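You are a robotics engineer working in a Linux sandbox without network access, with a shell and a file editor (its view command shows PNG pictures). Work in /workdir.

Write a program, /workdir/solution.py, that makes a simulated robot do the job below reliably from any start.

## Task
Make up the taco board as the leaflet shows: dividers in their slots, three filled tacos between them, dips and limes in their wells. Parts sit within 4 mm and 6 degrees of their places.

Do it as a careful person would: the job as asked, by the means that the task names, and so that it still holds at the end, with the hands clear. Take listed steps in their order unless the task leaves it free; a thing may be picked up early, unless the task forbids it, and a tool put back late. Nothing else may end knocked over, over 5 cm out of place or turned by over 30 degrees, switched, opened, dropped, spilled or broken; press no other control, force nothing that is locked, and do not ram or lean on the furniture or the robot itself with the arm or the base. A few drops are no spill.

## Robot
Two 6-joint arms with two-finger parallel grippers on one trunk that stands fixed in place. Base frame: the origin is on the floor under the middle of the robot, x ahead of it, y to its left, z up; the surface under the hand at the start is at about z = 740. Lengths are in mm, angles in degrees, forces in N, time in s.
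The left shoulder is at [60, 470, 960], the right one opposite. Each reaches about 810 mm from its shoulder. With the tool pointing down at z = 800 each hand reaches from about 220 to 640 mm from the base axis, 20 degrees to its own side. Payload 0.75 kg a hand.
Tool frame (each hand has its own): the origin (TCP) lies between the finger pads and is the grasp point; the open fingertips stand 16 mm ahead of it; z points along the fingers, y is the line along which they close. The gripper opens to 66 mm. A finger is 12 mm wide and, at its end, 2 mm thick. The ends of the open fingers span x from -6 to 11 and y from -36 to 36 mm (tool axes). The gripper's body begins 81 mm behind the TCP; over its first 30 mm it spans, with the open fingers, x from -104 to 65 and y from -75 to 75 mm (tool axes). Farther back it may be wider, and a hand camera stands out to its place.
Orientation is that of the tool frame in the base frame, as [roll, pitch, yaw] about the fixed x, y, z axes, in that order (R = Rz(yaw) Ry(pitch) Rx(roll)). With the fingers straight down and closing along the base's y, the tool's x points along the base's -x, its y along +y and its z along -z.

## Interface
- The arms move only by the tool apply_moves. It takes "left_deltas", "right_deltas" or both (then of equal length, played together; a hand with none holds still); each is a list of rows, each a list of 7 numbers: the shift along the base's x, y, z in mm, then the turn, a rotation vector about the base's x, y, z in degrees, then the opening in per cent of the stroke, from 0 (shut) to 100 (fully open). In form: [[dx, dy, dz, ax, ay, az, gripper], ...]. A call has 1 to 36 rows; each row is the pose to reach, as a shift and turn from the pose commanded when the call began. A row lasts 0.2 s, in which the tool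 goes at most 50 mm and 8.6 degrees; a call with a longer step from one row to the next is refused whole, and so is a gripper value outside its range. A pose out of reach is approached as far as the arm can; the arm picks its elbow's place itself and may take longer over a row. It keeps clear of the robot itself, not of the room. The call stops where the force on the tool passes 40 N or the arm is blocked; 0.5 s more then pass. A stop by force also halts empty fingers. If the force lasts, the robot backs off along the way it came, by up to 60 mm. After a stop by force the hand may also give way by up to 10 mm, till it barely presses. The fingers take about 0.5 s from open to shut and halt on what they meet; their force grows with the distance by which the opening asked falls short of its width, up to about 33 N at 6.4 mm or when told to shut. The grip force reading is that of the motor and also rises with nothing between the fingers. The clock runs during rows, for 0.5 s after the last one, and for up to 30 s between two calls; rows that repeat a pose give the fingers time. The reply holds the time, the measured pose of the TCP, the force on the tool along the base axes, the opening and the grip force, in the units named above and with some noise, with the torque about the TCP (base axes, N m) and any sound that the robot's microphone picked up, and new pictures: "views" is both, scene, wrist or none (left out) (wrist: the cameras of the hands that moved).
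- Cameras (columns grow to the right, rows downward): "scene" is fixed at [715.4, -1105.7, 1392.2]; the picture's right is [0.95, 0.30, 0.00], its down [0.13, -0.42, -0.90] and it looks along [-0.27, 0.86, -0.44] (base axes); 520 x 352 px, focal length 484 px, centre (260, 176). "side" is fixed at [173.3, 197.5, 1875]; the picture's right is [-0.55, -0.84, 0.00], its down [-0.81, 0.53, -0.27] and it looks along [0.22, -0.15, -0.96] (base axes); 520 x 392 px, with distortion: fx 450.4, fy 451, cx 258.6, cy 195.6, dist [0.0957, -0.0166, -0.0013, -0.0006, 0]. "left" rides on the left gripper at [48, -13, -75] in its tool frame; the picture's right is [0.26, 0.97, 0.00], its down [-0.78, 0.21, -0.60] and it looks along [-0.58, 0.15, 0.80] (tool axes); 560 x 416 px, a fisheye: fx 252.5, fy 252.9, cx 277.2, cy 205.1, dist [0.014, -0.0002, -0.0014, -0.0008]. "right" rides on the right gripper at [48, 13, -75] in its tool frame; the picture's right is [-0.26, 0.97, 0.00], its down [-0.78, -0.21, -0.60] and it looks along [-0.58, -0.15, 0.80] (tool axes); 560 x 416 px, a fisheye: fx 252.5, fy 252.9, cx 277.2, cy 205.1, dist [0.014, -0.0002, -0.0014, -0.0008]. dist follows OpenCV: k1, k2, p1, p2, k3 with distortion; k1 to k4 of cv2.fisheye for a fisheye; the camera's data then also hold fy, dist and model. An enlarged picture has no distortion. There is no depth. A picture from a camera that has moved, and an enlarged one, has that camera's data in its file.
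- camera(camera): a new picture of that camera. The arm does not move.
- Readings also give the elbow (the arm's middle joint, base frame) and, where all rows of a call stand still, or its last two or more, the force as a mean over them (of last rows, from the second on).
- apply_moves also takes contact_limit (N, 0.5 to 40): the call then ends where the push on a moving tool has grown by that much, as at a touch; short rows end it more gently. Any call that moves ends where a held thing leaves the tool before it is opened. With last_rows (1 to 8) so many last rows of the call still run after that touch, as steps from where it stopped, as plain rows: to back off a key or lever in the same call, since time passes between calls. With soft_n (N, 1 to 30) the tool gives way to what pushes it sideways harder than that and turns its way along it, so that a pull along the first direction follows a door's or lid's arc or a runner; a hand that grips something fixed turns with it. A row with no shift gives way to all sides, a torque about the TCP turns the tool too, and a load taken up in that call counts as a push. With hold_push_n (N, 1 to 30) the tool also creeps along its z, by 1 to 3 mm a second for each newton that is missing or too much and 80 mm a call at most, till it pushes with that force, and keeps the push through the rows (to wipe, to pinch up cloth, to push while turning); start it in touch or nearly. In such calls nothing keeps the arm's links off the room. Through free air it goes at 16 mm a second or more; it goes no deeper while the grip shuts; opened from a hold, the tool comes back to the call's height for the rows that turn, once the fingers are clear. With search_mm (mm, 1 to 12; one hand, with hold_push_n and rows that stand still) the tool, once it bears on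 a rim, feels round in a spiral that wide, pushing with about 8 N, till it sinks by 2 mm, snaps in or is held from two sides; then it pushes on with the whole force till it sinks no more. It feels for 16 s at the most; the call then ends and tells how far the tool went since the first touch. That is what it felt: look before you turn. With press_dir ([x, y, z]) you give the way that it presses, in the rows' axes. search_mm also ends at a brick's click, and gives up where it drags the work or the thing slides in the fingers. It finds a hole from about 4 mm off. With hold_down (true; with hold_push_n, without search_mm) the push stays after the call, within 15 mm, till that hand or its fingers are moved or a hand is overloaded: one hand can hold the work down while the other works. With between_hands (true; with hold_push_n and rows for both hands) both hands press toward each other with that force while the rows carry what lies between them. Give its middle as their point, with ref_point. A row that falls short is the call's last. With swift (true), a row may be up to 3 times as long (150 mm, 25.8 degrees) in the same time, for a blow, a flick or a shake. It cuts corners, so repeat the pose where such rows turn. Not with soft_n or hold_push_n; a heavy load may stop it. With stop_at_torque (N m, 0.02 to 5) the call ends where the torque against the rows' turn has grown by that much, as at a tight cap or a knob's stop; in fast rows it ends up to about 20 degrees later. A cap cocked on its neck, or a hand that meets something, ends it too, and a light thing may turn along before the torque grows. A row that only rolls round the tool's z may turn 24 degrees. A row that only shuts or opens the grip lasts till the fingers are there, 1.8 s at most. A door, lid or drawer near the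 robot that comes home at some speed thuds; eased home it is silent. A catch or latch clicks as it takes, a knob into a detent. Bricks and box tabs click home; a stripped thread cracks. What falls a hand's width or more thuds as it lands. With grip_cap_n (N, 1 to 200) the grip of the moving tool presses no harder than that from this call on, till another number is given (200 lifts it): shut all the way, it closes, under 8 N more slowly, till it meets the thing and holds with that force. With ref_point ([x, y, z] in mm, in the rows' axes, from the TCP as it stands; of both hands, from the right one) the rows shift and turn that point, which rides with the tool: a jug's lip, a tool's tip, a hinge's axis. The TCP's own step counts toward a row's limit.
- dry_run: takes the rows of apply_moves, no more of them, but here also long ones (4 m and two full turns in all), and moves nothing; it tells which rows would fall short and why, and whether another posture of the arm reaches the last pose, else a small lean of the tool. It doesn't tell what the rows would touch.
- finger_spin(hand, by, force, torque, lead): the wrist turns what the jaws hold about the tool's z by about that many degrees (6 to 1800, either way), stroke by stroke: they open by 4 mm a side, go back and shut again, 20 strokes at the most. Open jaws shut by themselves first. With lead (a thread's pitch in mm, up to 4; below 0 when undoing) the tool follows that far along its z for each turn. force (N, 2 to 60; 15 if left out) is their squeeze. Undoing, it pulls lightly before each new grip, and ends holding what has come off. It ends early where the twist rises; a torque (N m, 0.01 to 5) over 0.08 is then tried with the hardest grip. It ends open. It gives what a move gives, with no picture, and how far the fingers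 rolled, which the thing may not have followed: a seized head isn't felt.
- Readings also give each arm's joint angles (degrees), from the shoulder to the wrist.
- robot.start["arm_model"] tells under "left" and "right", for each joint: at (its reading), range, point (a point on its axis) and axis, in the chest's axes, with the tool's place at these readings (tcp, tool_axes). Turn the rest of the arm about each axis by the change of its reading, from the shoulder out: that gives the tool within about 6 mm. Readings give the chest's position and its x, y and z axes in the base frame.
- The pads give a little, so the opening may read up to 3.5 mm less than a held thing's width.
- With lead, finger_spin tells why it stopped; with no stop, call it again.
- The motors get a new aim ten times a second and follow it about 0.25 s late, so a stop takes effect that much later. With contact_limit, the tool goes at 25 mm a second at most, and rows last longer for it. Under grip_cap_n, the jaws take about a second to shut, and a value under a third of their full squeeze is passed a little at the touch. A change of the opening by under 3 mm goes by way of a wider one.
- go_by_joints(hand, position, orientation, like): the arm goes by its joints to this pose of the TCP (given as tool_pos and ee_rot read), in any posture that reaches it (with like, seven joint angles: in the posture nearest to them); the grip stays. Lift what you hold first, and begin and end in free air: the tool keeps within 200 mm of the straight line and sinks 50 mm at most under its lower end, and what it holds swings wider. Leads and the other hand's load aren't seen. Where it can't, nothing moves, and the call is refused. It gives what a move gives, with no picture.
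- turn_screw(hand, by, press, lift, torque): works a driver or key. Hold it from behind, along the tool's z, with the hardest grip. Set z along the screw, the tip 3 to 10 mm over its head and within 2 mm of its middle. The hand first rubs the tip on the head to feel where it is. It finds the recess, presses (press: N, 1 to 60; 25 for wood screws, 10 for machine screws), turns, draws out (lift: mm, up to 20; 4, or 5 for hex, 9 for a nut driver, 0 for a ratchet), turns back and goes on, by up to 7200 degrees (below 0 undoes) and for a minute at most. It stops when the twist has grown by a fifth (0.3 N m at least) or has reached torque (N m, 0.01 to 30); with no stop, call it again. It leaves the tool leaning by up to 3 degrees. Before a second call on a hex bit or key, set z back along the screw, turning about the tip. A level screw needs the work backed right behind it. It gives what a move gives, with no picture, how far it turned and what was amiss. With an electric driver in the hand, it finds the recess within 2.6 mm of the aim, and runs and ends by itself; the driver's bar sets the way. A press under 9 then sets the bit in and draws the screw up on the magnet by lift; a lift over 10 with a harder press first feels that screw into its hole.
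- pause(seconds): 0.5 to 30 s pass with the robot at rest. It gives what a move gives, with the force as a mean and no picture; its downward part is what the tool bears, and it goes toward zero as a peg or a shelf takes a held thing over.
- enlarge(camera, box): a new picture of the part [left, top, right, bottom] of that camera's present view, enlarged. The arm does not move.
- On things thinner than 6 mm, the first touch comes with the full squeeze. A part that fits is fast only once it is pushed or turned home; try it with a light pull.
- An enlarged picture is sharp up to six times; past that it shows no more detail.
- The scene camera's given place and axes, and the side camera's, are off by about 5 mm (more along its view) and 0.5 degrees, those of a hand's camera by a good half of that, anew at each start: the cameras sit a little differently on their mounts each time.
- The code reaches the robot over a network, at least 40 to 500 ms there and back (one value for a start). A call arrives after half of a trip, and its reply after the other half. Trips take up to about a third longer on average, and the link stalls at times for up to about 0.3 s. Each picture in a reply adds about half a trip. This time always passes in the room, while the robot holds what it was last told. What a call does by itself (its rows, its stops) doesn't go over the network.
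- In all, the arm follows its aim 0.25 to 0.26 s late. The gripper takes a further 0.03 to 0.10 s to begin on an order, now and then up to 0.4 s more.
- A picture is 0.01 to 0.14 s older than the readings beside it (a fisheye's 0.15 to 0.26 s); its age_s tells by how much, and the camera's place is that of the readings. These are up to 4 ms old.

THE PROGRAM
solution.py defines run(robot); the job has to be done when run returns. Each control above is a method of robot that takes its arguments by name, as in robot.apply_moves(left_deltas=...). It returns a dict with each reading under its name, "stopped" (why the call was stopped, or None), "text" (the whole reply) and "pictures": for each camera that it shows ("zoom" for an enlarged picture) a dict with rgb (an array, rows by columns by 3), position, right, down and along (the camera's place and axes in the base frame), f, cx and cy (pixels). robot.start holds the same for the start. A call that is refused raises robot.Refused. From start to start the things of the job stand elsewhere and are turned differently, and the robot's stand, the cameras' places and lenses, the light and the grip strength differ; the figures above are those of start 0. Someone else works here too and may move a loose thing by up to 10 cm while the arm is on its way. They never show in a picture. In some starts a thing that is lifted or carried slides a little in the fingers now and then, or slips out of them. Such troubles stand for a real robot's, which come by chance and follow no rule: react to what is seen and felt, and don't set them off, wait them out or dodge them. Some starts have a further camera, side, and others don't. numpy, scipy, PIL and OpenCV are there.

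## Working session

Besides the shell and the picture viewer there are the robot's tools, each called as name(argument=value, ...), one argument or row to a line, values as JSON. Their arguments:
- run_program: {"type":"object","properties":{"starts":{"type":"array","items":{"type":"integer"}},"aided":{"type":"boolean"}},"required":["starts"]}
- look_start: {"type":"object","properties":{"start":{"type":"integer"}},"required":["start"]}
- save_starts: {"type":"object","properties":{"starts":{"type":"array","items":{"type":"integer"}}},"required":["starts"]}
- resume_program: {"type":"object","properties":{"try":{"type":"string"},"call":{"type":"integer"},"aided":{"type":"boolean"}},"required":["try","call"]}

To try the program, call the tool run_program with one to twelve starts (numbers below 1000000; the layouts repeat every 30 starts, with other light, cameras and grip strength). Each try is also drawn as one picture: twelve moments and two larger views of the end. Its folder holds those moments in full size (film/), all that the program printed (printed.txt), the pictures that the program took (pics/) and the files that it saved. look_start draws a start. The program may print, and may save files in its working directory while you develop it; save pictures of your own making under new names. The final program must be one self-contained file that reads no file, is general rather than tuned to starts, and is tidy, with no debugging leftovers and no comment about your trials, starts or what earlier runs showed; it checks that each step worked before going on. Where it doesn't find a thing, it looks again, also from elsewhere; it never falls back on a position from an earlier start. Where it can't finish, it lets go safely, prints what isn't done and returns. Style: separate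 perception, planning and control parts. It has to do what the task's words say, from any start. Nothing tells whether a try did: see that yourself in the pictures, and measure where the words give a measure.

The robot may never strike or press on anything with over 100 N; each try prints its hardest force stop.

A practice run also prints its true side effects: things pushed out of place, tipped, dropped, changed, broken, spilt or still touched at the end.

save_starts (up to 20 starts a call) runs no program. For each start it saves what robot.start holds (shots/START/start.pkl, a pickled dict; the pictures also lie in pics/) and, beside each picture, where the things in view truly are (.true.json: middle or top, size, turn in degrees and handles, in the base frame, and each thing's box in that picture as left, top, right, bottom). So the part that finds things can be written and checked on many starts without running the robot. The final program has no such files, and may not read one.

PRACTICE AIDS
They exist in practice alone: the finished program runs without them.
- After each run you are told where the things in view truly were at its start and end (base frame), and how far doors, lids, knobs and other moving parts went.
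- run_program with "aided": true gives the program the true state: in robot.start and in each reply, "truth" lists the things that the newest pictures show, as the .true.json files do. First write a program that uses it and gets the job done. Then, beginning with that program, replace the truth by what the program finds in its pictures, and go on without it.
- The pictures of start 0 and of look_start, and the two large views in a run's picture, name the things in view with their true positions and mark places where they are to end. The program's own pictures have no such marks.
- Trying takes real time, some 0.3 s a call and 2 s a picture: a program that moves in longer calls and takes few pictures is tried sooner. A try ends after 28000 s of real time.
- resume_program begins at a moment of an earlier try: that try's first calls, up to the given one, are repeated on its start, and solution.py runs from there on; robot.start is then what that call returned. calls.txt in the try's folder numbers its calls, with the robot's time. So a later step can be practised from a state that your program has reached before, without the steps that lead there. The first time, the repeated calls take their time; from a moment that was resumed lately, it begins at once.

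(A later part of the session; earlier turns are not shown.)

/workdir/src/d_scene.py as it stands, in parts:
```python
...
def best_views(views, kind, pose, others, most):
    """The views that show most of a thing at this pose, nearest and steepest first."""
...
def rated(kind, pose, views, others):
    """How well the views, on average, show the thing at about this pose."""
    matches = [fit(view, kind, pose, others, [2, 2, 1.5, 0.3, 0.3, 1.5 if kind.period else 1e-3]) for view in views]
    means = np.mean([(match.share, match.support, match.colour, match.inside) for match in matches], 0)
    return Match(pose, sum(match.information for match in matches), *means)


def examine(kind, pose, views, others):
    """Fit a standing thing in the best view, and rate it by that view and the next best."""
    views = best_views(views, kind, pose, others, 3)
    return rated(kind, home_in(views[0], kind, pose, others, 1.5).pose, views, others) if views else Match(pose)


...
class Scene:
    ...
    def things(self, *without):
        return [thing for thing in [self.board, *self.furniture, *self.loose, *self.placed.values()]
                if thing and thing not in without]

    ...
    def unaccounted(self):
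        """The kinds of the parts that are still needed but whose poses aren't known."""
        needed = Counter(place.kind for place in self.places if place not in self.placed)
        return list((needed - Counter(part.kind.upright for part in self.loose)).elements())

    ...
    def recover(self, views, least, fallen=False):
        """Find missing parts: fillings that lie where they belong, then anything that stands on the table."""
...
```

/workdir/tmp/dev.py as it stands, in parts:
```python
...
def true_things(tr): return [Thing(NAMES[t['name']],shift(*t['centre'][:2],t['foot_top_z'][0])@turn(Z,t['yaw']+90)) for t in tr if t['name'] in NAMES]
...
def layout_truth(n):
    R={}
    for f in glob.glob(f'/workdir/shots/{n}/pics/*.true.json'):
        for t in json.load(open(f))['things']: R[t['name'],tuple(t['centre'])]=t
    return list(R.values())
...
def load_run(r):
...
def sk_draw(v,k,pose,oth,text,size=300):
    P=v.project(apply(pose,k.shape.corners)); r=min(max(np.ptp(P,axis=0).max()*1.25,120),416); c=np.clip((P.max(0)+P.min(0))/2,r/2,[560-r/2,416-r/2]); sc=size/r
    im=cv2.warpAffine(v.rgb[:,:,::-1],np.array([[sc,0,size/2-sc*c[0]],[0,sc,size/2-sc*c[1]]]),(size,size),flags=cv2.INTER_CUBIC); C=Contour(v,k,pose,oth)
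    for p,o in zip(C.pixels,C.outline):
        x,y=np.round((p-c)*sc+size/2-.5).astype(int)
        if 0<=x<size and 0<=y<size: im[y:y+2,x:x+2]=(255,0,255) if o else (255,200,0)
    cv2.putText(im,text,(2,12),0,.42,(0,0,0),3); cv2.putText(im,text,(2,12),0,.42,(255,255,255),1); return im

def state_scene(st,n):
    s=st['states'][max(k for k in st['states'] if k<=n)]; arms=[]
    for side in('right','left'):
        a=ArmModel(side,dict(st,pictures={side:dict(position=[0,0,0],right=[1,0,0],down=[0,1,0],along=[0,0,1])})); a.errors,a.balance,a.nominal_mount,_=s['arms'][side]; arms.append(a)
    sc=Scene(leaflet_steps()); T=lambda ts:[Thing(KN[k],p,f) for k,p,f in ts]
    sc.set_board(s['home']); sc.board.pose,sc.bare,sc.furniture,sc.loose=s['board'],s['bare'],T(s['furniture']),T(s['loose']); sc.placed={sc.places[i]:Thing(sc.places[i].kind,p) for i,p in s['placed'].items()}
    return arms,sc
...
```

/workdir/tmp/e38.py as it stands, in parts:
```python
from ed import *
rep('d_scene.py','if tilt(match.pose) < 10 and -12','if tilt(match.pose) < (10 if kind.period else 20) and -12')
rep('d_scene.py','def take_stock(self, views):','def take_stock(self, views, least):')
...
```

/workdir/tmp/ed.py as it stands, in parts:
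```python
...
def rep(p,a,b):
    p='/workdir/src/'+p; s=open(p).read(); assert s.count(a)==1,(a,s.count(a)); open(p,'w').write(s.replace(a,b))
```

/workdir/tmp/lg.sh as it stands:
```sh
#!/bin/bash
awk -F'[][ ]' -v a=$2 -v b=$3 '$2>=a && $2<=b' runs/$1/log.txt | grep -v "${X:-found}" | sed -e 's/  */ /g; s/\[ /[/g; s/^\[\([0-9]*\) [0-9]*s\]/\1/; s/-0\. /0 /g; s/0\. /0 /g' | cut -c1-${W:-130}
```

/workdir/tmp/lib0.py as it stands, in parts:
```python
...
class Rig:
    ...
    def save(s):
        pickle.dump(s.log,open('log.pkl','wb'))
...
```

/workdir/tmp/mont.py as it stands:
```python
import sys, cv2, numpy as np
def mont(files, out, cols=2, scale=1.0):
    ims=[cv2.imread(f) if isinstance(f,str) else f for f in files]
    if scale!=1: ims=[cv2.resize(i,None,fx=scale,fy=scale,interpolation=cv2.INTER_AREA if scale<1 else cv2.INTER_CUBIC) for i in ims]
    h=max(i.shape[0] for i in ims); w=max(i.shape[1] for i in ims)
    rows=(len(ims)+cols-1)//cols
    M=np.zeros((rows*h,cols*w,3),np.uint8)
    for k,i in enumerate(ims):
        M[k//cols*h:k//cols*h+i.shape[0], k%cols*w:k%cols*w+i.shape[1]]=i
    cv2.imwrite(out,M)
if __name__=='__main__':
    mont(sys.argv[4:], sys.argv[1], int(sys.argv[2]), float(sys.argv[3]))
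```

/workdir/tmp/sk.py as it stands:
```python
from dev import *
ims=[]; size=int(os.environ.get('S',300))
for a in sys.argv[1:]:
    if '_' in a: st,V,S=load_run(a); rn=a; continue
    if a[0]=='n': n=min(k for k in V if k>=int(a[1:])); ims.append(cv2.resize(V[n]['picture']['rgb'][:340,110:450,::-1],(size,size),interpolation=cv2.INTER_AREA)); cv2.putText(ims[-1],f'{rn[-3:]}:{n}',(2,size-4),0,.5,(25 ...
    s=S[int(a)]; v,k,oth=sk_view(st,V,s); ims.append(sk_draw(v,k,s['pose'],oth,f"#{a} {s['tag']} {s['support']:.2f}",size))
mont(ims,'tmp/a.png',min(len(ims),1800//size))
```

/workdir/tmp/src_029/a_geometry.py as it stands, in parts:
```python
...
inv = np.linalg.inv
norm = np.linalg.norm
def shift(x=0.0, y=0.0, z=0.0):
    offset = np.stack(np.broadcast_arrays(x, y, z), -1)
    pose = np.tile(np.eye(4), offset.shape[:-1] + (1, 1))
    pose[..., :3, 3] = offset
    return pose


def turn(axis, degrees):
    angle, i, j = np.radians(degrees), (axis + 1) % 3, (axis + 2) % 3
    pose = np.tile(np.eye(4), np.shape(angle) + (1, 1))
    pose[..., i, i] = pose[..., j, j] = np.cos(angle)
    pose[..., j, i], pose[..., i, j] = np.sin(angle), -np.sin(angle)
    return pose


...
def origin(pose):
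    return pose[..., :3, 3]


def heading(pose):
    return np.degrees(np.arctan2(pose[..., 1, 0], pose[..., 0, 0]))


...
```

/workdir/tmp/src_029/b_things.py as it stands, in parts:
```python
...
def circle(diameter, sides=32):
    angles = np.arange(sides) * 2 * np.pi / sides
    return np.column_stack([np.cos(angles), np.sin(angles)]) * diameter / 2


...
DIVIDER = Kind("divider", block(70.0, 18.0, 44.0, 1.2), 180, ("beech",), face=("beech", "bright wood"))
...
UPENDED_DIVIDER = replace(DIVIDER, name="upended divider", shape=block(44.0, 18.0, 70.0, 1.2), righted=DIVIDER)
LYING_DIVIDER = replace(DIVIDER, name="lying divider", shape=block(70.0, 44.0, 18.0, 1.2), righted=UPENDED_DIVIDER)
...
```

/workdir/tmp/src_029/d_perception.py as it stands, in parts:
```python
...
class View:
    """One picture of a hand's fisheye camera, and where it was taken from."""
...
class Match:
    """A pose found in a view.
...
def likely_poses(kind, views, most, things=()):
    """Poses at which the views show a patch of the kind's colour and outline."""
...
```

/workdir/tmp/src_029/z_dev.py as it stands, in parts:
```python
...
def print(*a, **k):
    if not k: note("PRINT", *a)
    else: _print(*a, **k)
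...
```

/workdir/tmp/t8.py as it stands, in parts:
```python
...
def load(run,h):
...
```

```bash
cd /workdir; export OMP_NUM_THREADS=1; grep -E 'calibrat|found' runs/029_start325/log.txt | sed -e 's/  */ /g' | cut -c1-90 | head -32; X='fallen\|found\|settle' W=100 tmp/lg.sh 029_start325 60 62;  X='fallen\|found\|settle' W=100 tmp/lg.sh 029_start325 96 110; S=300 python3 tmp/sk.py 029_start329 241 243 244 029_start323 125 126 129 029_start325 n61 n63 n97 n106 174 n64
```

```text
[25 114s] calibration [0.5 0.9 0.8 0.5 0.2 0.3 0.2 0.2 0.4 0.4]
[25 114s] calibrated [504.3 105.9 740. ] 1.71
[25 114s] found cheese [ 479.6 -164.5 744. ] 0.08 0.0 1.28
[25 114s] found tomato slice [ 367.6 -440.9 740. ] 63.76 0.0 1.27
[25 114s] found tomato slice [ 470.6 -283.7 744. ] -118.31 0.0 1.24
[25 114s] found lime [ 640.9 -283.8 744. ] -0.0 0.0 1.21
[25 114s] found cheese [ 479.5 -220.4 744. ] -0.31 0.0 1.16
[25 114s] found cheese [326. 5.5 740. ] 70.91 0.0 1.13
[25 114s] found meat [ 600. -166.2 744. ] -0.32 0.0 1.11
[25 114s] found shell [569.9 342.6 744. ] -0.31 0.0 1.06
[25 114s] found avocado slice [ 389. -187.5 744. ] 153.32 0.0 1.03
[25 114s] found meat [ 598.4 -221.2 744. ] -0.23 0.0 1.03
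[25 114s] found meat [567.3 -87.5 744. ] 0.9 0.0 0.98
[25 114s] found shell [567.5 430. 744. ] 0.3 0.0 0.97
[25 114s] found cream dip [ 535.4 -294.4 744. ] -0.0 0.0 0.94
[25 114s] found shell [567.9 514.3 744. ] -0.29 0.0 0.92
[25 114s] found lime [ 367.8 -306.1 744. ] 0.0 0.0 0.9
[25 114s] found salsa dip [ 450.2 -439.3 740. ] -0.0 0.0 0.9
[25 114s] found divider [440.5 335.5 744. ] 168.95 0.0 0.83
[25 114s] found divider [410.4 519.4 744. ] 0.51 0.0 0.75
[25 114s] found divider [ 290.3 -392.9 740. ] 89.76 0.0 0.73
[25 114s] found divider [410.4 394.9 744. ] -0.33 0.0 0.71
[65 266s] found lying divider [365. -8.6 740. ] 89.94 0.0 0.67
[77 372s] found lying divider [ 310.9 -197. 740. ] 89.82 0.0 0.74
[95 522s] found lime [ 384. -334.2 744. ] 1.68 0.0 0.99
[95 522s] found avocado slice [ 387.8 -213.2 751.8] 159.72 8.46 0.98
[95 522s] found divider [530.9 209.4 764. ] 48.07 0.0 0.87
[101 563s] found divider [470.1 598.4 740. ] 89.13 0.0 0.67
[109 609s] found divider [407.2 457.7 744. ] -0.12 0.0 0.86
60 move divider right carry-final 4.2 32.0 [290.3 -392.9 740 ] [539. 39.5 754.6] [180 0 -46.] [6. 0 
61 #29 near tomato slice [-1.4 -0.9 -2. 0 0 0.2] 0.64 0.83 1.0
61 #30 tray tray [0 0 0 0 0 0.] 0.0 0.0 0.0
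61 #31 locate divider [44.5 -8.5 0 0 0 -0.3] 0.42 0.07 0.56
61 PRINT Looking again: the divider is not where it was expected.
96 move divider left carry-final 5.56 23.0 [530.9 209.4 764. ] [539. 39.5 754.6] [180 0 -30.] [-14.5
98 #49 locate divider [1.2 -3.4 0 0 0 0.9] 0.14 0.12 0.75
98 PRINT Looking again: the divider is not where it was expected.
105 #50 board board [0.6 -0.1 -0.2 0 0 -0.1] 0.56 0.52 0.64
105 #51 locate divider [0.4 0.2 0.1 0 0 0.6] 0.63 0.49 0.71
105 REVIEW divider [0.1 -0.5 -0.3 -0.1]
105 #52 board board [0.6 -0.1 0.1 0 0 -0.2] 0.57 0.52 0.64
105 #53 locate divider [-0.2 0.4 0 0 0 -0.4] 0.92 0.64 0.63
105 REVIEW divider [0 -0.6 -0.1 0 ]
105 #54 board board [0 -0.4 0.2 0 0.1 0 ] 0.55 0.51 0.68
105 #55 locate divider [-0.4 -0.7 0.1 0 0 0.4] 0.77 0.6 0.65
105 REVIEW divider [0.7 -0.7 0 0.5]
105 move divider left carry-final 1.17 32.0 [470.1 598.4 740 ] [539. 39.1 754.1] [0 0 -24.] [2.8 0 2
106 #56 near shell [0.9 -2.8 -0.1 0 0 -1.8] 0.77 0.52 0.03
106 #57 tray tray [4.2 0.8 0 0 0 0 ] 0.66 0.07 0.25
106 #58 locate divider [14.5 0.8 -0.1 0 0 1.3] 0.14 0.33 1.0
106 PRINT Looking again: the divider is not where it was expected.
109 move divider left carry-final 1.65 32.0 [407.2 457.7 744. ] [539. 39.1 754.1] [0 0 -16.] [-9.1 0
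110 #59 locate divider [2.3 -1.4 -0.3 0 0 0 ] 0.49 0.36 1.0
110 gauged [0.5 0 -1. 0 0 -0.1] 0.52
```

View /workdir/tmp/a.png

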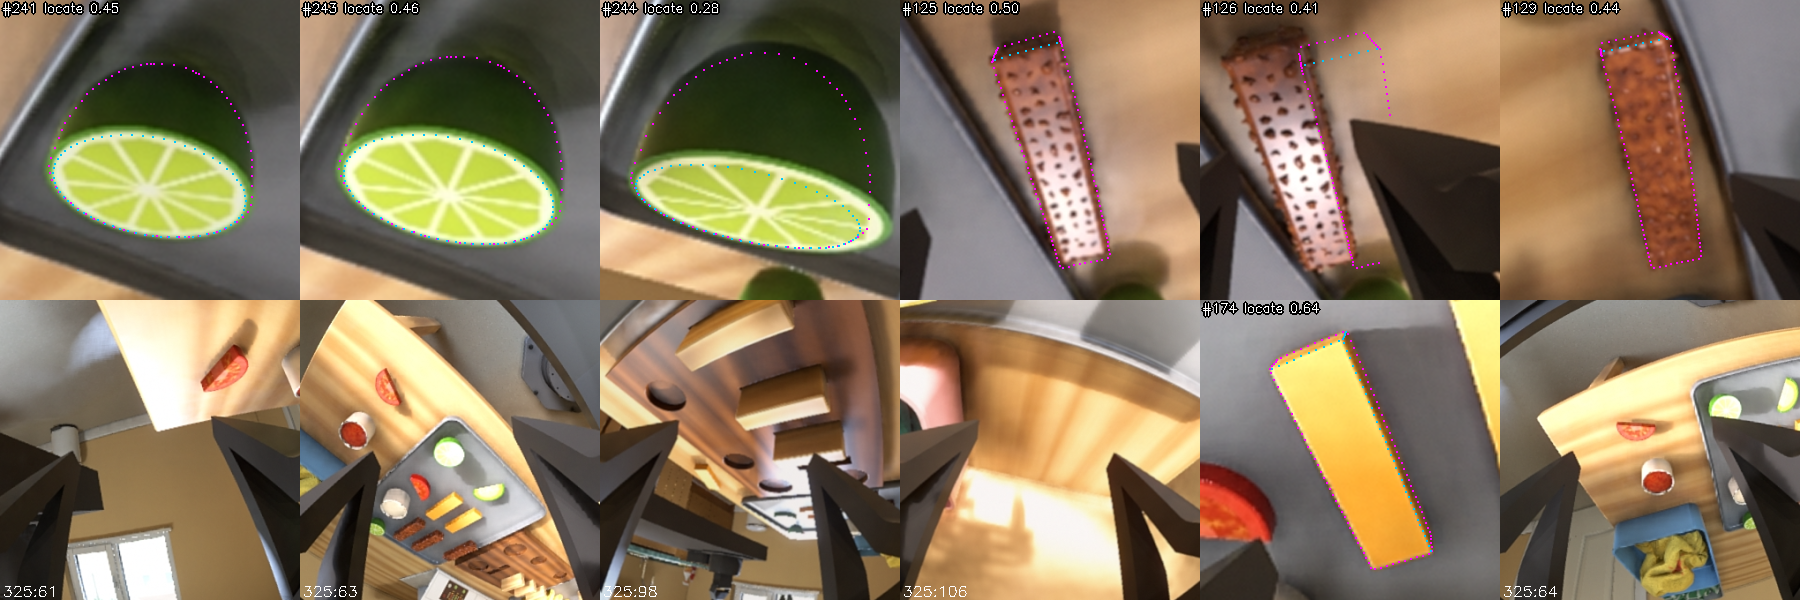

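```bash
cd /workdir; cat src/d_perception.py | sed -n 1,353p
```

```text
# =============================================================================
# Perception
# =============================================================================

BOARD_COLOUR = np.array([143.0, 100.0, 73.0])

# Typical colours of each material, from shaded to glaring, under a light that gives the board its colour.
SWATCHES = {
    "beech": [(120, 92, 60), (149, 128, 96), (221, 180, 124), (244, 210, 154), (255, 240, 190)],
    "maize": [(100, 72, 15), (132, 88, 14), (142, 105, 31), (188, 150, 56), (225, 185, 65), (236, 216, 112)],
    "meat": [(68, 36, 25), (110, 54, 29), (136, 72, 46), (150, 90, 70), (185, 105, 68)],
    "cheese": [(140, 88, 20), (203, 140, 42), (243, 177, 70), (252, 195, 95), (255, 221, 116), (255, 248, 155),
               (255, 252, 190)],
    "red": [(146, 35, 20), (175, 58, 33), (220, 80, 45), (236, 105, 62), (252, 132, 96), (253, 160, 120)],
    "green": [(45, 72, 15), (70, 130, 35), (107, 142, 51), (180, 208, 85), (212, 224, 122), (236, 245, 165),
              (246, 254, 195)],
    "white": [(164, 151, 136), (185, 180, 178), (230, 216, 199), (220, 228, 240), (254, 252, 244)],
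    "walnut": [(60, 38, 25), (94, 65, 49), (142, 93, 62), (146, 104, 78), (130, 102, 90), (185, 130, 95)],
    "grey": [(73, 70, 68), (98, 97, 98), (131, 128, 127), (129, 131, 142), (170, 168, 174)],
    "table": [(133, 102, 70), (151, 109, 66), (189, 147, 96), (194, 159, 116), (220, 172, 115)],
    "plastic": [(45, 75, 100), (70, 110, 145), (110, 150, 195), (185, 125, 135), (135, 85, 90)],
    "dark": [(45, 43, 43), (20, 20, 20)],
}
BACKGROUNDS = ("walnut", "grey", "table")
OPPONENT = np.array([[1 / 3, 1 / 3, 1 / 3], [1.0, -1.0, 0.0], [0.0, 1.0, -1.0]], np.float32)
COLOUR_SPREAD = np.array([0.25, 0.05, 0.09])


def opponent(rgb):
    """Brightness, redness and yellowness on a logarithmic scale."""
    return np.log(np.asarray(rgb, np.float32) + 15) @ OPPONENT.T


def material_tables():
    """For each material, how likely each cell of the colour cube is to show it."""
    cells = opponent(grid(*[np.arange(3, 256, 6)] * 3)) / COLOUR_SPREAD
    likeness = {name: np.max([(1 + ((cells - swatch) ** 2).sum(1) / 8) ** -5
                              for swatch in opponent(swatches) / COLOUR_SPREAD], 0)
                for name, swatches in SWATCHES.items()}
    rivalry = {name: value * (1.0 if name in BACKGROUNDS else 0.15) for name, value in likeness.items()}
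    total = sum(rivalry.values()) + 1e-3
    return {name: (value / (value + total - rivalry[name])).astype(np.float32) for name, value in likeness.items()}


MATERIALS = material_tables()

FINGER_WEDGE = np.array([[side * (7 + 0.25 * z), y, z] for z in (-0.7, 68.0)
                         for y in (0.085 * z, 2.5 + 0.42 * z) for side in (1, -1)])
FINGER_ROOT = np.array([[side * x, y, z] for x, z in ((20, 56), (26, 59), (27.5, 64), (25, 72), (20, 115))
                        for y in (6, 29) for side in (1, -1)])


def placed_planes(planes, pose):
    normals = planes[:, :3] @ pose[:3, :3].T
    return np.column_stack([normals, planes[:, 3] - normals @ origin(pose)])


def hits(planes, eye, points, before=1.0):
    """Whether the lines of sight enter a convex piece before that share of the way to the points."""
    slopes = (points - eye) @ planes[:, :3].T + 1e-9
    shares = -(planes[:, :3] @ eye + planes[:, 3]) / slopes
    entry = np.where(slopes < 0, shares, 0).max(1)
    return entry < np.minimum(np.where(slopes > 0, shares, np.inf).min(1), before)


def sample(image, pixels):
    flat = pixels.reshape(-1, pixels.shape[-2], 2).astype(np.float32)
    values = cv2.remap(image, flat, None, cv2.INTER_LINEAR, borderMode=cv2.BORDER_REPLICATE)
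    return values.reshape(pixels.shape[:-1] + image.shape[2:])


@dataclass(eq=False)
class Thing:
    """A thing where it stands, and the poses in which a hand has failed to move it."""

    kind: Kind
    pose: np.ndarray
    failures: list = field(default_factory=list)

    @property
    def middle(self):
        return apply(self.pose, np.array([[0, 0, self.kind.shape.size[Z] / 2]]))[0]

    @property
    def top(self):
        return apply(self.pose, self.kind.shape.corners)[:, Z].max()


class View:
    """One picture of a hand's fisheye camera, and where it was taken from."""

    FIELD = 1.07

    def __init__(self, arm, joints, opening, picture):
        self.arm, self.joints, self.opening, self.rgb = arm, joints, opening, picture["rgb"]
        self.focal = np.array([picture["f"], picture.get("fy", picture["f"])])
        self.centre = np.array([picture["cx"], picture["cy"]])
        self.distortion = np.append(np.asarray(picture["dist"])[::-1], 1.0)
        self.tones = opponent(cv2.GaussianBlur(self.rgb.astype(np.float32), (0, 0), 0.6)) * np.float32([1, 2, 1.2])
        across, down = (cv2.Sobel(self.tones, -1, *order, scale=1 / 8) for order in ((1, 0), (0, 1)))
        doubled = np.dstack([(across ** 2 - down ** 2).sum(2), 2 * (across * down).sum(2)])
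        self.grain = cv2.GaussianBlur(doubled / (norm(doubled, axis=2, keepdims=True) + 0.04 ** 2), (0, 0), 0.8)
        self.refresh()

    def refresh(self):
        """Take over the arm's present calibration and white balance."""
        self.hand, self.camera = self.arm.hand(self.joints), self.arm.camera(self.joints)
        self.eye = origin(self.camera)
        balanced = np.where(self.rgb < 250, np.minimum(self.rgb * self.arm.balance, 255), self.rgb)
        self.cells = (balanced // 6).astype(np.int32) @ np.int32([43 * 43, 43, 1])
        rows, columns = np.indices(self.rgb.shape[:2])
        free = (norm((np.dstack([columns, rows]) - self.centre) / self.focal, axis=2) < self.FIELD).astype(np.uint8)
        for piece, side in itertools.product((FINGER_WEDGE, FINGER_ROOT), (1, -1)):
            corners = apply(self.hand, (piece + [0, self.opening / 2, 0]) * [1, side, 1])
            pixels = self.project((corners + corners[:, None]).reshape(-1, 3) / 2)
            cv2.fillConvexPoly(free, cv2.convexHull(pixels.round().astype(np.int32)), 0)
        self.free = cv2.erode(free, np.ones((7, 7)), borderValue=0).astype(np.float32)

    def project(self, points):
        local = (points - self.eye) @ self.camera[:3, :3]
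        off_axis = np.maximum(np.hypot(local[..., 0], local[..., 1]), 1e-9)
        angle = np.minimum(np.arctan2(off_axis, local[..., 2]), 1.5)
        stretch = angle * np.polyval(self.distortion, angle ** 2) / off_axis
        return local[..., :2] * stretch[..., None] * self.focal + self.centre

    def material(self, names):
        """How likely each pixel is to show one of the materials.

        On the wooden table, beech stands out only as brighter; in a glare, meat differs from walnut only by its speckles.
        """
        likely = sum(MATERIALS.get(name, 0) for name in names)[self.cells]
        if "bright wood" in names:
            excess = self.tones[..., 0] - cv2.blur(self.tones[..., 0], (41, 41))
            likely = np.maximum(likely, MATERIALS["table"][self.cells] * np.clip(6 * excess, 0, 1))
        if "speckles" in names:
            excess = abs(self.tones[..., 0] - cv2.medianBlur(self.tones[..., 0].copy(), 5))
            brown = np.minimum(sum(MATERIALS[name] for name in ("meat", "walnut", "plastic")), 1)[self.cells]
            likely = np.maximum(likely, brown * np.clip(100 * cv2.blur(np.minimum(excess, 0.04), (7, 7)) - 0.8, 0, 1))
        return likely

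    def shows(self, points, others=()):
        """Which points lie in the picture, hidden by neither the fingers nor the other things."""
        shown = sample(self.free, self.project(points)) > 0.9
        centre = points.mean(0)
        sight, extent = centre - self.eye, norm(points - centre, axis=1).max()
        for thing in others:
            nearest = self.eye + sight * np.clip((thing.middle - self.eye) @ sight / (sight @ sight), 0, 1)
            if norm(thing.middle - nearest) < extent + norm(thing.kind.shape.size) / 2:
                for planes in thing.kind.shape.planes:
                    shown &= ~hits(placed_planes(planes, thing.pose) - [0, 0, 0, 0.5], self.eye, points, 0.985)
        return shown


class Contour:
    """The edges of a shape as a view would show them, and how they move with its pose."""

    def __init__(self, view, kind, pose, others):
        shape = kind.shape
        eye = apply(inv(pose), view.eye[None])[0]
        sights = unit(eye - shape.points)
        facing = np.einsum("nij,nj->ni", shape.normals, sights)
        boundary = (facing[:, 0] > 0) != (facing[:, 1] > 0)
        index = np.flatnonzero(boundary | (shape.sharp & (facing.min(1) > np.where(shape.rims, 0, 0.12))))
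        for planes in shape.planes:
            index = index[~hits(planes + [0, 0, 0, 0.1], eye, shape.points[index], 1.0)]
        shown = view.shows(apply(pose, shape.points[index]), others)
        self.share = shown.mean()
        index = index[shown]
        self.count = len(index)
        points, self.rims = shape.points[index], shape.rims[index]
        outward = unit(np.cross(shape.directions[index], sights[index]))
        outward *= np.where((outward * shape.normals[index, 1]).sum(1) * self.rims
                            + (outward * shape.normals[index].sum(1)).sum(1) * ~self.rims < 0, -1, 1)[:, None]
        self.outline = boundary[index] & ~self.rims
        for planes in shape.planes:
            self.outline &= ~hits(planes, eye, points + outward, np.inf)
        bisectors = shape.normals[index].sum(1)
        points = points + shape.edge_radius * (np.where(boundary[index, None], outward, unit(bisectors))
                                               - 2 * bisectors / (bisectors ** 2).sum(1, keepdims=True))
        self.pixels = view.project(apply(pose, points))
        by_shift = np.stack([view.project(apply(pose, points + axis * 0.1)) - self.pixels
                             for axis in np.eye(3)], -1) / 0.1
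        self.motion = np.concatenate([by_shift, np.radians(np.cross(points[:, None], by_shift))], -1)
        along = np.einsum("nij,nj->ni", by_shift, shape.directions[index])
        self.weights = np.minimum(norm(along, axis=1) * 1.5, 1.0)
        self.along = unit(along)
        self.across = self.along[:, ::-1] * [1, -1]
        self.across *= np.sign(np.einsum("ni,nij,nj->n", self.across, by_shift, outward))[:, None]

    def likeness(self, view, material, steps):
        """How well the picture's edges and colours agree with the contour after each step."""
        pixels = self.pixels + (self.motion @ steps.T).transpose(2, 0, 1)
        x, y = self.across.T
        score = (sample(view.grain, pixels) * np.column_stack([x * x - y * y, 2 * x * y])).sum(2)
        if self.outline.any():
            rim, across = pixels[:, self.outline], 2.0 * self.across[self.outline]
            score[:, self.outline] += sample(material, rim - across) - sample(material, rim + across)
        return score @ self.weights / self.weights.sum()

    def colours(self, material):
        """How much the picture shows of a material within the outline, and around it."""
        if not self.outline.any():
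            return 0.0, 0.0
        rim, across = self.pixels[self.outline], self.across[self.outline]
        inside = rim + (rim.mean(0) - rim) * np.array([0.15, 0.35, 0.6])[:, None, None]
        return sample(material, inside).mean(), sample(material, rim + 4 * across).mean()

    def edges(self, view, material, reach):
        """Offsets and strengths of the picture's edges on a line across each sample."""
        offsets = np.arange(-reach - 2, reach + 2.1, 0.5)
        lines = self.pixels[:, None] + offsets[:, None] * self.across[:, None]
        tones = sum(sample(view.tones, lines + side * self.along[:, None]) for side in (-1.2, 0, 1.2)) / 3
        slope = np.gradient(tones, 0.5, axis=1)
        strength = np.where(self.rims[:, None], -slope[..., 0], norm(slope, axis=2))
        before, at, after = strength[:, 3:-5], strength[:, 4:-4], strength[:, 5:-3]
        peaks = (at >= before) & (at > after) & (at > 0)
        places = offsets[4:-4] + 0.25 * (before - after) / np.minimum(before - 2 * at + after, -1e-6) * peaks
        own = sample(material, lines)
        fitting = np.where(self.outline[:, None], np.clip(0.6 + own[:, :-8] - own[:, 8:], 0.15, 1.0), 0.8)
        return places, peaks * fitting * at ** 2 / (at ** 2 + 0.028 ** 2)


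@dataclass
class Match:
    """A pose found in a view.

    It tells how firmly the pose is fixed (information), how much of the thing shows (share), how well its edges
    fit (support), how its colour stands out from what is around (colour), and how much of it has that colour (inside).
    """

    pose: np.ndarray
    information: np.ndarray = field(default_factory=lambda: np.zeros((6, 6)))
    share: float = 0.0
    support: float = 0.0
    colour: float = 0.0
    inside: float = 0.0

    @property
    def quality(self):
        return self.support + 0.7 * self.colour

    @property
    def credit(self):
        """The quality for a thing that isn't expected here, and so has to show for the most part."""
        return self.quality - 1.5 * max(0.55 - self.share, 0)

    @property
    def convincing(self):
        """Enough for a thing that is expected here; with clear edges, its colour need not stand out."""
        return self.share > 0.2 and (self.support > 0.22 and self.quality > 0.47 or self.support > 0.32 and self.inside > 0.4)


def search(views, kind, pose, others, span):
    """The best pose on a grid of steps within the span along each of the six axes."""
    contours = {view: contour for view in views if (contour := Contour(view, kind, pose, others)).count >= 8}
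    if not contours:
        return pose
    pace = np.max([np.sqrt((contour.motion ** 2).sum(1).mean(0)) for contour in contours.values()], 0)
    counts = np.minimum(np.ceil(np.asarray(span) * pace / 1.5), 9).astype(int)
    steps = grid(*[np.linspace(-limit, limit, 2 * count + 1) for limit, count in zip(span, counts)])
    scores = np.mean([contour.likeness(view, view.material(kind.colours), steps) for view, contour in contours.items()], 0)
    return nudged(pose, steps[np.argmax(scores - 0.03 * ((steps / np.maximum(span, 1e-9)) ** 2).sum(1))])


def fit(view, kind, pose, others, spread, expected=None, reaches=(4.0, 2.5, 2.0)):
    """Move the pose till its edges lie on the picture's, held near the expected pose by the spread."""
    material = view.material(kind.colours)
    expected = pose if expected is None else expected
    stiffness = np.diag(1 / np.square(spread))
    for reach in reaches:
        contour = Contour(view, kind, pose, others)
        if contour.count < 8:
            return Match(pose)
        places, strengths = contour.edges(view, material, reach)
        motion = np.einsum("ni,nij->nj", contour.across, contour.motion)
        astray, step, rows = step_between(expected, pose), np.zeros(6), np.arange(contour.count)
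        for width in reach * np.array([0.7, 0.5, 0.4]):
            nearness = strengths / (1 + ((places - (motion @ step)[:, None]) / width) ** 2) ** 2
            best = nearness.argmax(1)
            weighted = motion.T * nearness[rows, best] * contour.weights
            step = np.linalg.solve(weighted @ motion + stiffness, weighted @ places[rows, best] - stiffness @ astray)
        pose = nudged(pose, step)
    inside, around = contour.colours(material)
    colour = inside - around
    if kind.upright is DIVIDER:
        colour = max(colour, 0.35 * contour.colours(np.minimum(view.material(("beech", "table")), 1))[0])
    support = np.average(nearness.max(1), weights=contour.weights)
    return Match(pose, weighted @ motion, contour.share, support, colour, inside)


def floor_heights(points, things):
    """The height of the table, tray or board beneath each point."""
    heights = np.full(len(points), TABLE)
    for thing in things:
        if thing.kind in FLOORS:
            over = (abs(apply(inv(thing.pose), points)[:, :2]) < thing.kind.shape.size[:2] / 2).all(1)
            heights[over] = TABLE + FLOORS[thing.kind]
    return heights


def grounded(pose, things):
    return level(pose, floor_heights(origin(pose)[None], things)[0])


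def coverage(colours, points, views):
    """How surely the views, the steepest above all, show these colours at the points."""
    total, weight = 0.0, 1e-3
    for view in views:
        pixels = view.project(points)
        trust = sample(view.free, pixels) * unit(view.eye - points)[..., Z] ** 4
        total, weight = total + trust * sample(view.material(colours), pixels), weight + trust
    return (total / weight).astype(np.float32)


def bare_table(views, things):
    """Points between the trays and the board around which the views show nothing but the table and known things."""
    points = grid(np.arange(250, 520, 16), np.arange(-224, 225, 16), [TABLE])
    around = points[:, None] + grid(*[np.arange(-40, 41, 10)] * 2, [0])
    bounds = hull_planes(np.vstack([apply(thing.pose, thing.kind.shape.corners)[:, :2]
                                    for thing in things if thing.kind in FLOORS]))
    within = (points[:, :2] @ bounds[:, :2].T + bounds[:, 2]).max(1) < 0
    explained = coverage(("table",), around, views) > 0.3
    for thing in things:
        explained |= (abs(apply(inv(thing.pose), around)[..., :2]) < thing.kind.shape.size[:2] / 2 + 12).all(2)
    return points[within & (explained.mean(1) > 0.9) & (floor_heights(points, things) == TABLE)]


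def likely_poses(kind, views, most, things=()):
    """Poses at which the views show a patch of the kind's colour and outline."""
    shape = kind.shape
    pitch = max(3.0, shape.radius / 30)
    xs, ys = np.arange(130, 950, pitch), np.arange(-760, 900, pitch)
    points = grid(xs, ys, [shape.size[Z] * (0.6 if kind is SHELL else 1.0)])
    points[:, Z] += floor_heights(points, things)
    plan = coverage(kind.face or kind.colours, points.reshape(len(xs), len(ys), 3), views)
    yaws = np.arange(0, kind.period or 1, np.clip(600 / shape.radius, 4, 15))
    half = int(shape.radius / pitch) + 4
    responses = []
    for yaw in yaws:
        inside = np.zeros((2 * half + 1,) * 2, np.float32)
        outline = shape.footprint @ turn(Z, yaw)[:2, :2].T / pitch + half
        cv2.fillConvexPoly(inside, (outline[:, ::-1] * 16).round().astype(np.int32), 1, shift=4)
        around = cv2.dilate(inside, np.ones((5, 5))) - inside
        responses.append(cv2.filter2D(plan, -1, inside / inside.sum() - around / around.sum()))
    best, best_yaw = np.max(responses, 0), np.argmax(responses, 0)
    poses = []
    while len(poses) < most and best.max() > 0.08:
        i, j = np.unravel_index(best.argmax(), best.shape)
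        poses.append(grounded(shift(xs[i], ys[j]) @ turn(Z, yaws[best_yaw[i, j]]), things))
        cv2.circle(best, (int(j), int(i)), int(0.7 * shape.radius / pitch), 0, -1)
    return poses
```

```bash
cd /workdir; export OMP_NUM_THREADS=1; cat > tmp/t30.py <<'E'
from dev import *
st,V,S=load_run('029_start325'); arms,sc=state_scene(st,27); A={a.side:a for a in arms}
views=[View(A[d['side']],d['joints'],d['opening'],d['picture']) for n,d in V.items() if n<=25]
known=[sc.board]+sc.furniture; true=shift(410,457,744)
for p in likely_poses(DIVIDER,views,15,known):
    m=examine(DIVIDER,p,views,known); print(origin(p),round(heading(p)),origin(m.pose),np.round([m.support,m.colour,m.inside,m.share,m.credit],2))
m=examine(DIVIDER,true,views,known); print('true',origin(m.pose),m.support,m.colour,m.credit)
ims=[]
for pose in (true,shift(290.3,-392.9,740)@turn(Z,90)):
  for v in best_views(views,DIVIDER,pose,known,3): ims.append(sk_draw(v,DIVIDER,pose,known,'',300))
mont(ims,'tmp/a.png',6)
E
python3 tmp/t30.py
```

```text
[412. 518. 744.] 0 [410.41 519.37 743.18] [0.52 0.33 0.43 0.97 0.75]
[415. 401. 744.] 0 [410.42 394.93 744.1 ] [0.52 0.26 0.42 0.98 0.71]
[ 316. -544.  740.] 0 [ 315.43 -546.54  739.93] [0.38 0.33 0.62 1.   0.61]
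[439. 338. 744.] 165 [440.52 335.52 743.81] [0.62 0.3  0.52 1.   0.83]
[ 289. -424.  740.] 90 [ 290.18 -425.74  740.03] [0.4  0.31 0.72 1.   0.62]
[ 355. -547.  740.] 0 [ 346.69 -546.71  739.87] [0.29 0.34 0.53 1.   0.52]
[388. 773. 740.] 0 [398.43 775.02 739.95] [0.19 0.32 0.31 0.62 0.42]
[ 289. -394.  740.] 90 [ 290.34 -392.91  740.03] [0.41 0.46 0.76 1.   0.73]
[ 343. -493.  740.] 90 [ 344.72 -500.18  739.88] [0.19 0.35 0.65 1.   0.43]
[ 382. -547.  740.] 0 [ 378.65 -546.69  739.96] [0.28 0.31 0.47 0.84 0.5 ]
[ 919. -589.  740.] 0 [ 919. -589.  740.] [ 0.    0.    0.    0.   -0.82]
[ 289. -340.  740.] 90 [ 290.52 -340.09  740.  ] [0.35 0.31 0.68 1.   0.56]
[361. 773. 740.] 0 [359.2  773.09 739.87] [0.24 0.33 0.49 0.69 0.48]
[ 202. -439.  740.] 75 [ 199.95 -444.    740.06] [0.15 0.1  0.2  1.   0.22]
[415. 773. 740.] 0 [417.36 771.99 739.93] [0.16 0.3  0.33 0.83 0.37]
true [410.19 459.16 743.24] 0.4448866728123524 0.31298873325188953 0.663978786088675
```

View /workdir/tmp/a.png

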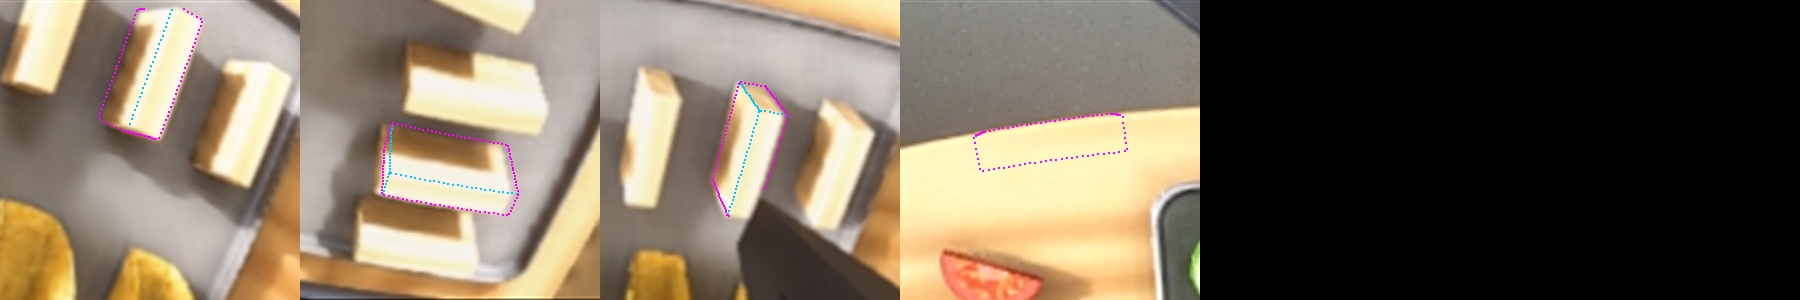

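```bash
cd /workdir; export OMP_NUM_THREADS=1; cat tmp/ed.py; cat > tmp/e1.py <<'E'
from ed import *
rep('d_perception.py','(244, 210, 154), (255, 240, 190)],','(244, 210, 154), (255, 240, 190), (255, 252, 225)],')
rep('d_perception.py','''    inside: float = 0.0

''','''    inside: float = 0.0
    weakest: float = 0.0

''')
rep('d_perception.py','''    return Match(pose, weighted @ motion, contour.share, support, colour, inside)''','''    sides = np.maximum(circle(2.0, 12) @ contour.across.T, 0) ** 4 * contour.weights
    weakest = ((sides @ nearness.max(1) + 2 * support) / (sides.sum(1) + 2)).min()
    return Match(pose, weighted @ motion, contour.share, support, colour, inside, weakest)''')
rep('d_scene.py','(match.share, match.support, match.colour, match.inside) for','(match.share, match.support, match.colour, match.inside, match.weakest) for')
E
(cd tmp; python3 e1.py); cat > tmp/t33.py <<'E'
from dev import *
from multiprocessing import Pool
def one(d):
    st,V,S=load_run(d[5:]); n0=min(st['states']); arms,sc=state_scene(st,n0); A={a.side:a for a in arms}
    views=[View(A[x['side']],x['joints'],x['opening'],x['picture']) for n,x in V.items() if n<=n0][:22]
    known=[sc.board]+sc.furniture; T=true_things(layout_truth(int(d[14:])%30)); M=sc.board.pose@inv(T[0].pose); TD=[origin(M@t.pose) for t in T if t.kind is DIVIDER]; R=[]
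    for k in (DIVIDER,LYING_DIVIDER,UPENDED_DIVIDER):
      for p in likely_poses(k,views,15,known):
        m=examine(k,p,views,known); e=min(norm(origin(m.pose)-t) for t in TD)
        if k is DIVIDER or e>60: R.append((int(d[14:]),[DIVIDER,LYING_DIVIDER,UPENDED_DIVIDER].index(k),e,m.credit,m.support,m.weakest,len(best_views(views,k,p,known,3)),int(np.argmin([norm(origin(m.pose)-t) for t in TD])),*origin(m.pose)))
    return R
D=sorted(glob.glob('runs/02[459]_*'))
R=np.array(sum(Pool(2).map(one,D),[])); np.save('tmp/div.npy',R)
E
time python3 tmp/t33.py; cat > tmp/t34.py <<'E'
import numpy as np
np.set_printoptions(precision=2,suppress=True,linewidth=200)
R=np.load('/workdir/tmp/div.npy'); T=R[(R[:,2]<9)&(R[:,1]==0)]; F=R[R[:,2]>40]
print('missing',[(s,len(set(T[T[:,0]==s,7]))) for s in set(R[:,0]) if len(set(T[T[:,0]==s,7]))<4])
for name,f in dict(credit=lambda r:r[:,3],weak=lambda r:r[:,5],mix=lambda r:r[:,3]+0.5*r[:,5],pen=lambda r:r[:,3]-np.maximum(0.25-r[:,5],0)).items():
    print(name,'true',np.sort(f(T))[:10],'false',*[np.sort(f(F[F[:,1]==k]))[::-1][:7] for k in range(3)])
print(T[np.argsort(T[:,3])[:6]]); print(F[np.argsort(-F[:,3])[:8]])
E
python3 tmp/t34.py
```

```text
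def sub(p,a,b,new):
    p='/workdir/src/'+p; s=open(p).read(); i=s.index(a); j=s.index(b,i+1) if b else len(s); open(p,'w').write(s[:i]+new+s[j:])
def rep(p,a,b):
    p='/workdir/src/'+p; s=open(p).read(); assert s.count(a)==1,(a,s.count(a)); open(p,'w').write(s.replace(a,b))
missing [(np.float64(306.0), 2), (np.float64(319.0), 2), (np.float64(329.0), 1)]
credit true [0.7  0.72 0.78 0.79 0.79 0.8  0.8  0.82 0.84 0.84] false [0.78 0.72 0.72 0.71 0.71 0.7  0.67] [0.82 0.78 0.76 0.73 0.71 0.7  0.7 ] [0.76 0.76 0.72 0.69 0.69 0.65 0.63]
weak true [0.27 0.27 0.3  0.32 0.34 0.35 0.36 0.36 0.38 0.38] false [0.29 0.25 0.24 0.21 0.21 0.17 0.16] [0.21 0.19 0.16 0.16 0.16 0.16 0.15] [0.18 0.16 0.16 0.15 0.15 0.14 0.14]
mix true [0.84 0.86 0.93 0.95 0.97 0.97 0.98 1.02 1.02 1.02] false [0.81 0.74 0.73 0.73 0.73 0.73 0.71] [0.84 0.83 0.8  0.79 0.79 0.74 0.72] [0.8  0.8  0.74 0.72 0.71 0.67 0.66]
pen true [0.7  0.72 0.78 0.79 0.79 0.8  0.8  0.82 0.84 0.84] false [0.59 0.58 0.51 0.51 0.51 0.5  0.5 ] [0.69 0.63 0.62 0.57 0.57 0.53 0.49] [0.6  0.6  0.52 0.5  0.49 0.44 0.44]
[[302.     0.     0.86   0.7    0.46   0.27   3.     0.   419.08 504.6  744.38]
 [305.     0.     2.     0.72   0.49   0.27   3.     0.   401.25 462.63 744.06]
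 [302.     0.     0.86   0.78   0.54   0.32   3.     0.   419.09 504.58 744.4 ]
 [325.     0.     5.42   0.79   0.52   0.38   3.     1.   410.13 459.18 743.  ]
 [309.     0.     1.58   0.79   0.5    0.35   3.     2.   408.57 353.51 743.88]
 [325.     0.     5.5    0.8    0.54   0.3    3.     0.   410.4  519.4  743.13]]
[[ 312.      1.    872.37    0.82    0.49    0.05    1.      3.    254.86 -536.35  739.99]
 [ 304.      0.    877.32    0.78    0.5     0.06    1.      3.    291.16 -429.87  740.04]
 [ 325.      1.    880.07    0.78    0.48    0.04    1.      3.    302.77 -533.85  740.36]
 [ 304.      1.    882.13    0.76    0.49    0.05    1.      3.    304.3  -436.4   740.12]
 [ 304.      2.    883.76    0.76    0.48    0.09    1.      3.    291.09 -436.36  740.  ]
 [ 304.      2.    883.75    0.76    0.47    0.09    1.      3.    291.12 -436.35  740.  ]
 [ 308.      1.    459.01    0.73    0.46    0.21    3.      3.    622.18 -105.79  740.03]
 [ 325.      2.    735.58    0.72    0.35    0.05    1.      3.    290.34 -384.65  740.04]]
real	1m47.549s
user	3m5.785s
sys	0m3.931s
```

```bash
cd /workdir; export OMP_NUM_THREADS=1; cat > tmp/e1.py <<'E'
from ed import *
rep('d_perception.py','''so has to show for the most part."""
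        return self.quality - 1.5 * max(0.55 - self.share, 0)''','''so has to show for the most part and on all sides."""
        return self.quality - 1.5 * max(0.55 - self.share, 0) - 1.5 * max(0.24 - self.weakest, 0)''')
rep('d_perception.py','''    It tells how firmly the pose is fixed (information), how much of the thing shows (share), how well its edges
    fit (support), how its colour stands out from what is around (colour), and how much of it has that colour (inside).
''','''    It tells how firmly the pose is fixed (information), how much of the thing shows (share), how well its edges
    fit (support; on its worst side, weakest), how its colour stands out from what is around (colour), and how
    much of it has that colour (inside).
''')
E
(cd tmp; python3 e1.py); cat > tmp/t35.py <<'E'
from dev import *
from multiprocessing import Pool
def one(d):
    st,V,S=load_run(d[5:]); n0=min(st['states']); arms,sc=state_scene(st,n0); A={a.side:a for a in arms}
    views=[View(A[x['side']],x['joints'],x['opening'],x['picture']) for n,x in V.items() if n<=n0]; nv=len(views); views=views[:21] if nv<40 else views[21:42]
    old=sc.loose; sc.loose=[]; known=sc.things(); sc.recover(views,0.6); out=[]; W=[]
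    for p in sc.loose:
        m=examine(p.kind,p.pose,views,known); W.append((p.kind.name,m.weakest,m.credit))
        if not any(q.kind is p.kind and norm(q.middle-p.middle)<8 for q in old): out.append(f'+{p.kind.name}{origin(p.pose).round()}{m.credit:.2f}')
    for q in old:
        if not any(q.kind is p.kind and norm(q.middle-p.middle)<8 for p in sc.loose): m=examine(q.kind,q.pose,views,known); out.append(f'-{q.kind.name}{origin(q.pose).round()}{m.quality:.2f} w{m.weakest:.2f} s{m.share:.2f}')
    if out or sc.unaccounted() or nv>21: print(d[14:],nv,out,[k.name for k in sc.unaccounted()],flush=True)
    return W
D=sorted(glob.glob('runs/02[459]_*'))
W=sum(Pool(2).map(one,D),[])
for k in sorted({w[0] for w in W}): print(k,np.sort([w[1] for w in W if w[0]==k])[:5],np.sort([w[2] for w in W if w[0]==k])[:5])
E
time python3 tmp/t35.py; cat tmp/t21.py | head -30
```

```text
305 32 ['-shell[568. 457. 744.]0.66 w0.18 s0.95', '-tomato slice[ 369. -217.  744.]0.59 w0.25 s1.00'] ['shell', 'tomato slice']
325 21 ['+divider[410. 459. 744.]0.79', '-divider[ 290. -393.  740.]0.73 w0.04 s1.00'] []
329 32 ['-shell[598. 424. 744.]1.22 w0.32 s0.93'] ['shell']
avocado slice [0.29 0.3  0.35 0.37 0.38] [0.93 0.97 1.01 1.05 1.07]
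cheese [0.3  0.3  0.31 0.35 0.35] [0.83 0.92 0.93 0.99 1.02]
cream dip [0.24 0.28 0.28 0.3  0.3 ] [0.76 0.77 0.79 0.79 0.8 ]
divider [0.27 0.31 0.34 0.35 0.37] [0.7  0.77 0.79 0.8  0.8 ]
lime [0.22 0.23 0.23 0.24 0.25] [0.75 0.76 0.81 0.88 0.92]
meat [0.24 0.25 0.27 0.27 0.3 ] [0.85 0.88 0.89 0.93 0.93]
salsa dip [0.15 0.19 0.21 0.23 0.24] [0.6  0.69 0.79 0.81 0.81]
shell [0.13 0.13 0.14 0.17 0.18] [0.7  0.7  0.78 0.8  0.81]
tomato slice [0.18 0.23 0.24 0.28 0.3 ] [0.61 0.78 0.79 0.89 0.95]
from dev import *
import dev
from multiprocessing import Pool
D=pickle.load(open('tmp/drops.pkl','rb'))
def setup(d):
    arms,sc=state_scene(d['st'],0); A={a.side:a for a in arms}; kind=KN[d['name']]
    sc.loose.remove(min((p for p in sc.loose if p.kind is kind),key=lambda p:norm(origin(p.pose)-d['at'])))
    vs=[View(A[v['side']],v['joints'],v['opening'],v['picture']) for v in d['views']]; kind=kind.upright
    T=[t for t in d['truth'] if kind.name.split()[0] in t['name'] and 'centre' in t]; known=[p for p in sc.things() if p.kind.upright is kind]
    T=max(T,key=lambda t:min([norm(p.middle[:2]-t['centre'][:2]) for p in known],default=99),default=None)
    return arms,sc,vs,kind,T
def one(d):
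    arms,sc,vs,kind,T=setup(d); old=list(sc.loose); Q=[]
    dev.note=lambda *a:(Q.append(a[-1]) if a[0]=='found' else 0, print(*[round(float(x),2) if isinstance(x,float) else x for x in a]) if '-v' in sys.argv else 0)
    t=time.time(); sc.recover(vs[int(os.environ.get('F',1)):],0.6,True); t=time.time()-t; new=[p for p in sc.loose if p not in old and p.kind.upright is kind]
    s=f"{d['id']:12} {kind.name[:6]:6} "+(f"z{T['centre'][2]:.0f} tilt {T.get('tilt',0):3.0f} " if T else '? ')
    if new: p=new[0]; s+=f"-> {p.kind.name[:9]:9} tilt {tilt(p.pose):3.0f} {(p.middle-(T['centre'] if T else 0)).round().astype(int)} q{(Q or [0])[0]:.2f}"
    else: s+='-> NONE'
    if new and '-p' in sys.argv:
        m=Planner(arms,sc)._fetch([p],next(pl for pl in sc.places if pl.kind is kind and pl not in sc.placed),[])
        s+=' | '+(f"{m.manner}{'F'*m.final} {m.cost:.0f} {Rotation.from_matrix(m.grasp[:3,:3]).as_euler('ZXY',True).round().astype(int)}" if m else 'NO MOVE')
    im=None
    if new: v=(best_views(vs,p.kind,p.pose,(),1) or vs)[0]; im=sk_draw(v,p.kind,p.pose,sc.things(p),d['id'],225)
    return s+f' {t:.0f}s',im
if __name__=='__main__':
    sel=[d for d in D if any(a in d['id'] for a in sys.argv[1:] if a[0]!='-')]
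    R=Pool(2).map(one,sel,1); print(*[r[0] for r in R],sep='\n'); ims=[r[1] for r in R if r[1] is not None]
    if ims: mont(ims,'tmp/a.png',min(8,len(ims)))
real	4m24.317s
user	7m49.046s
sys	0m4.115s
```

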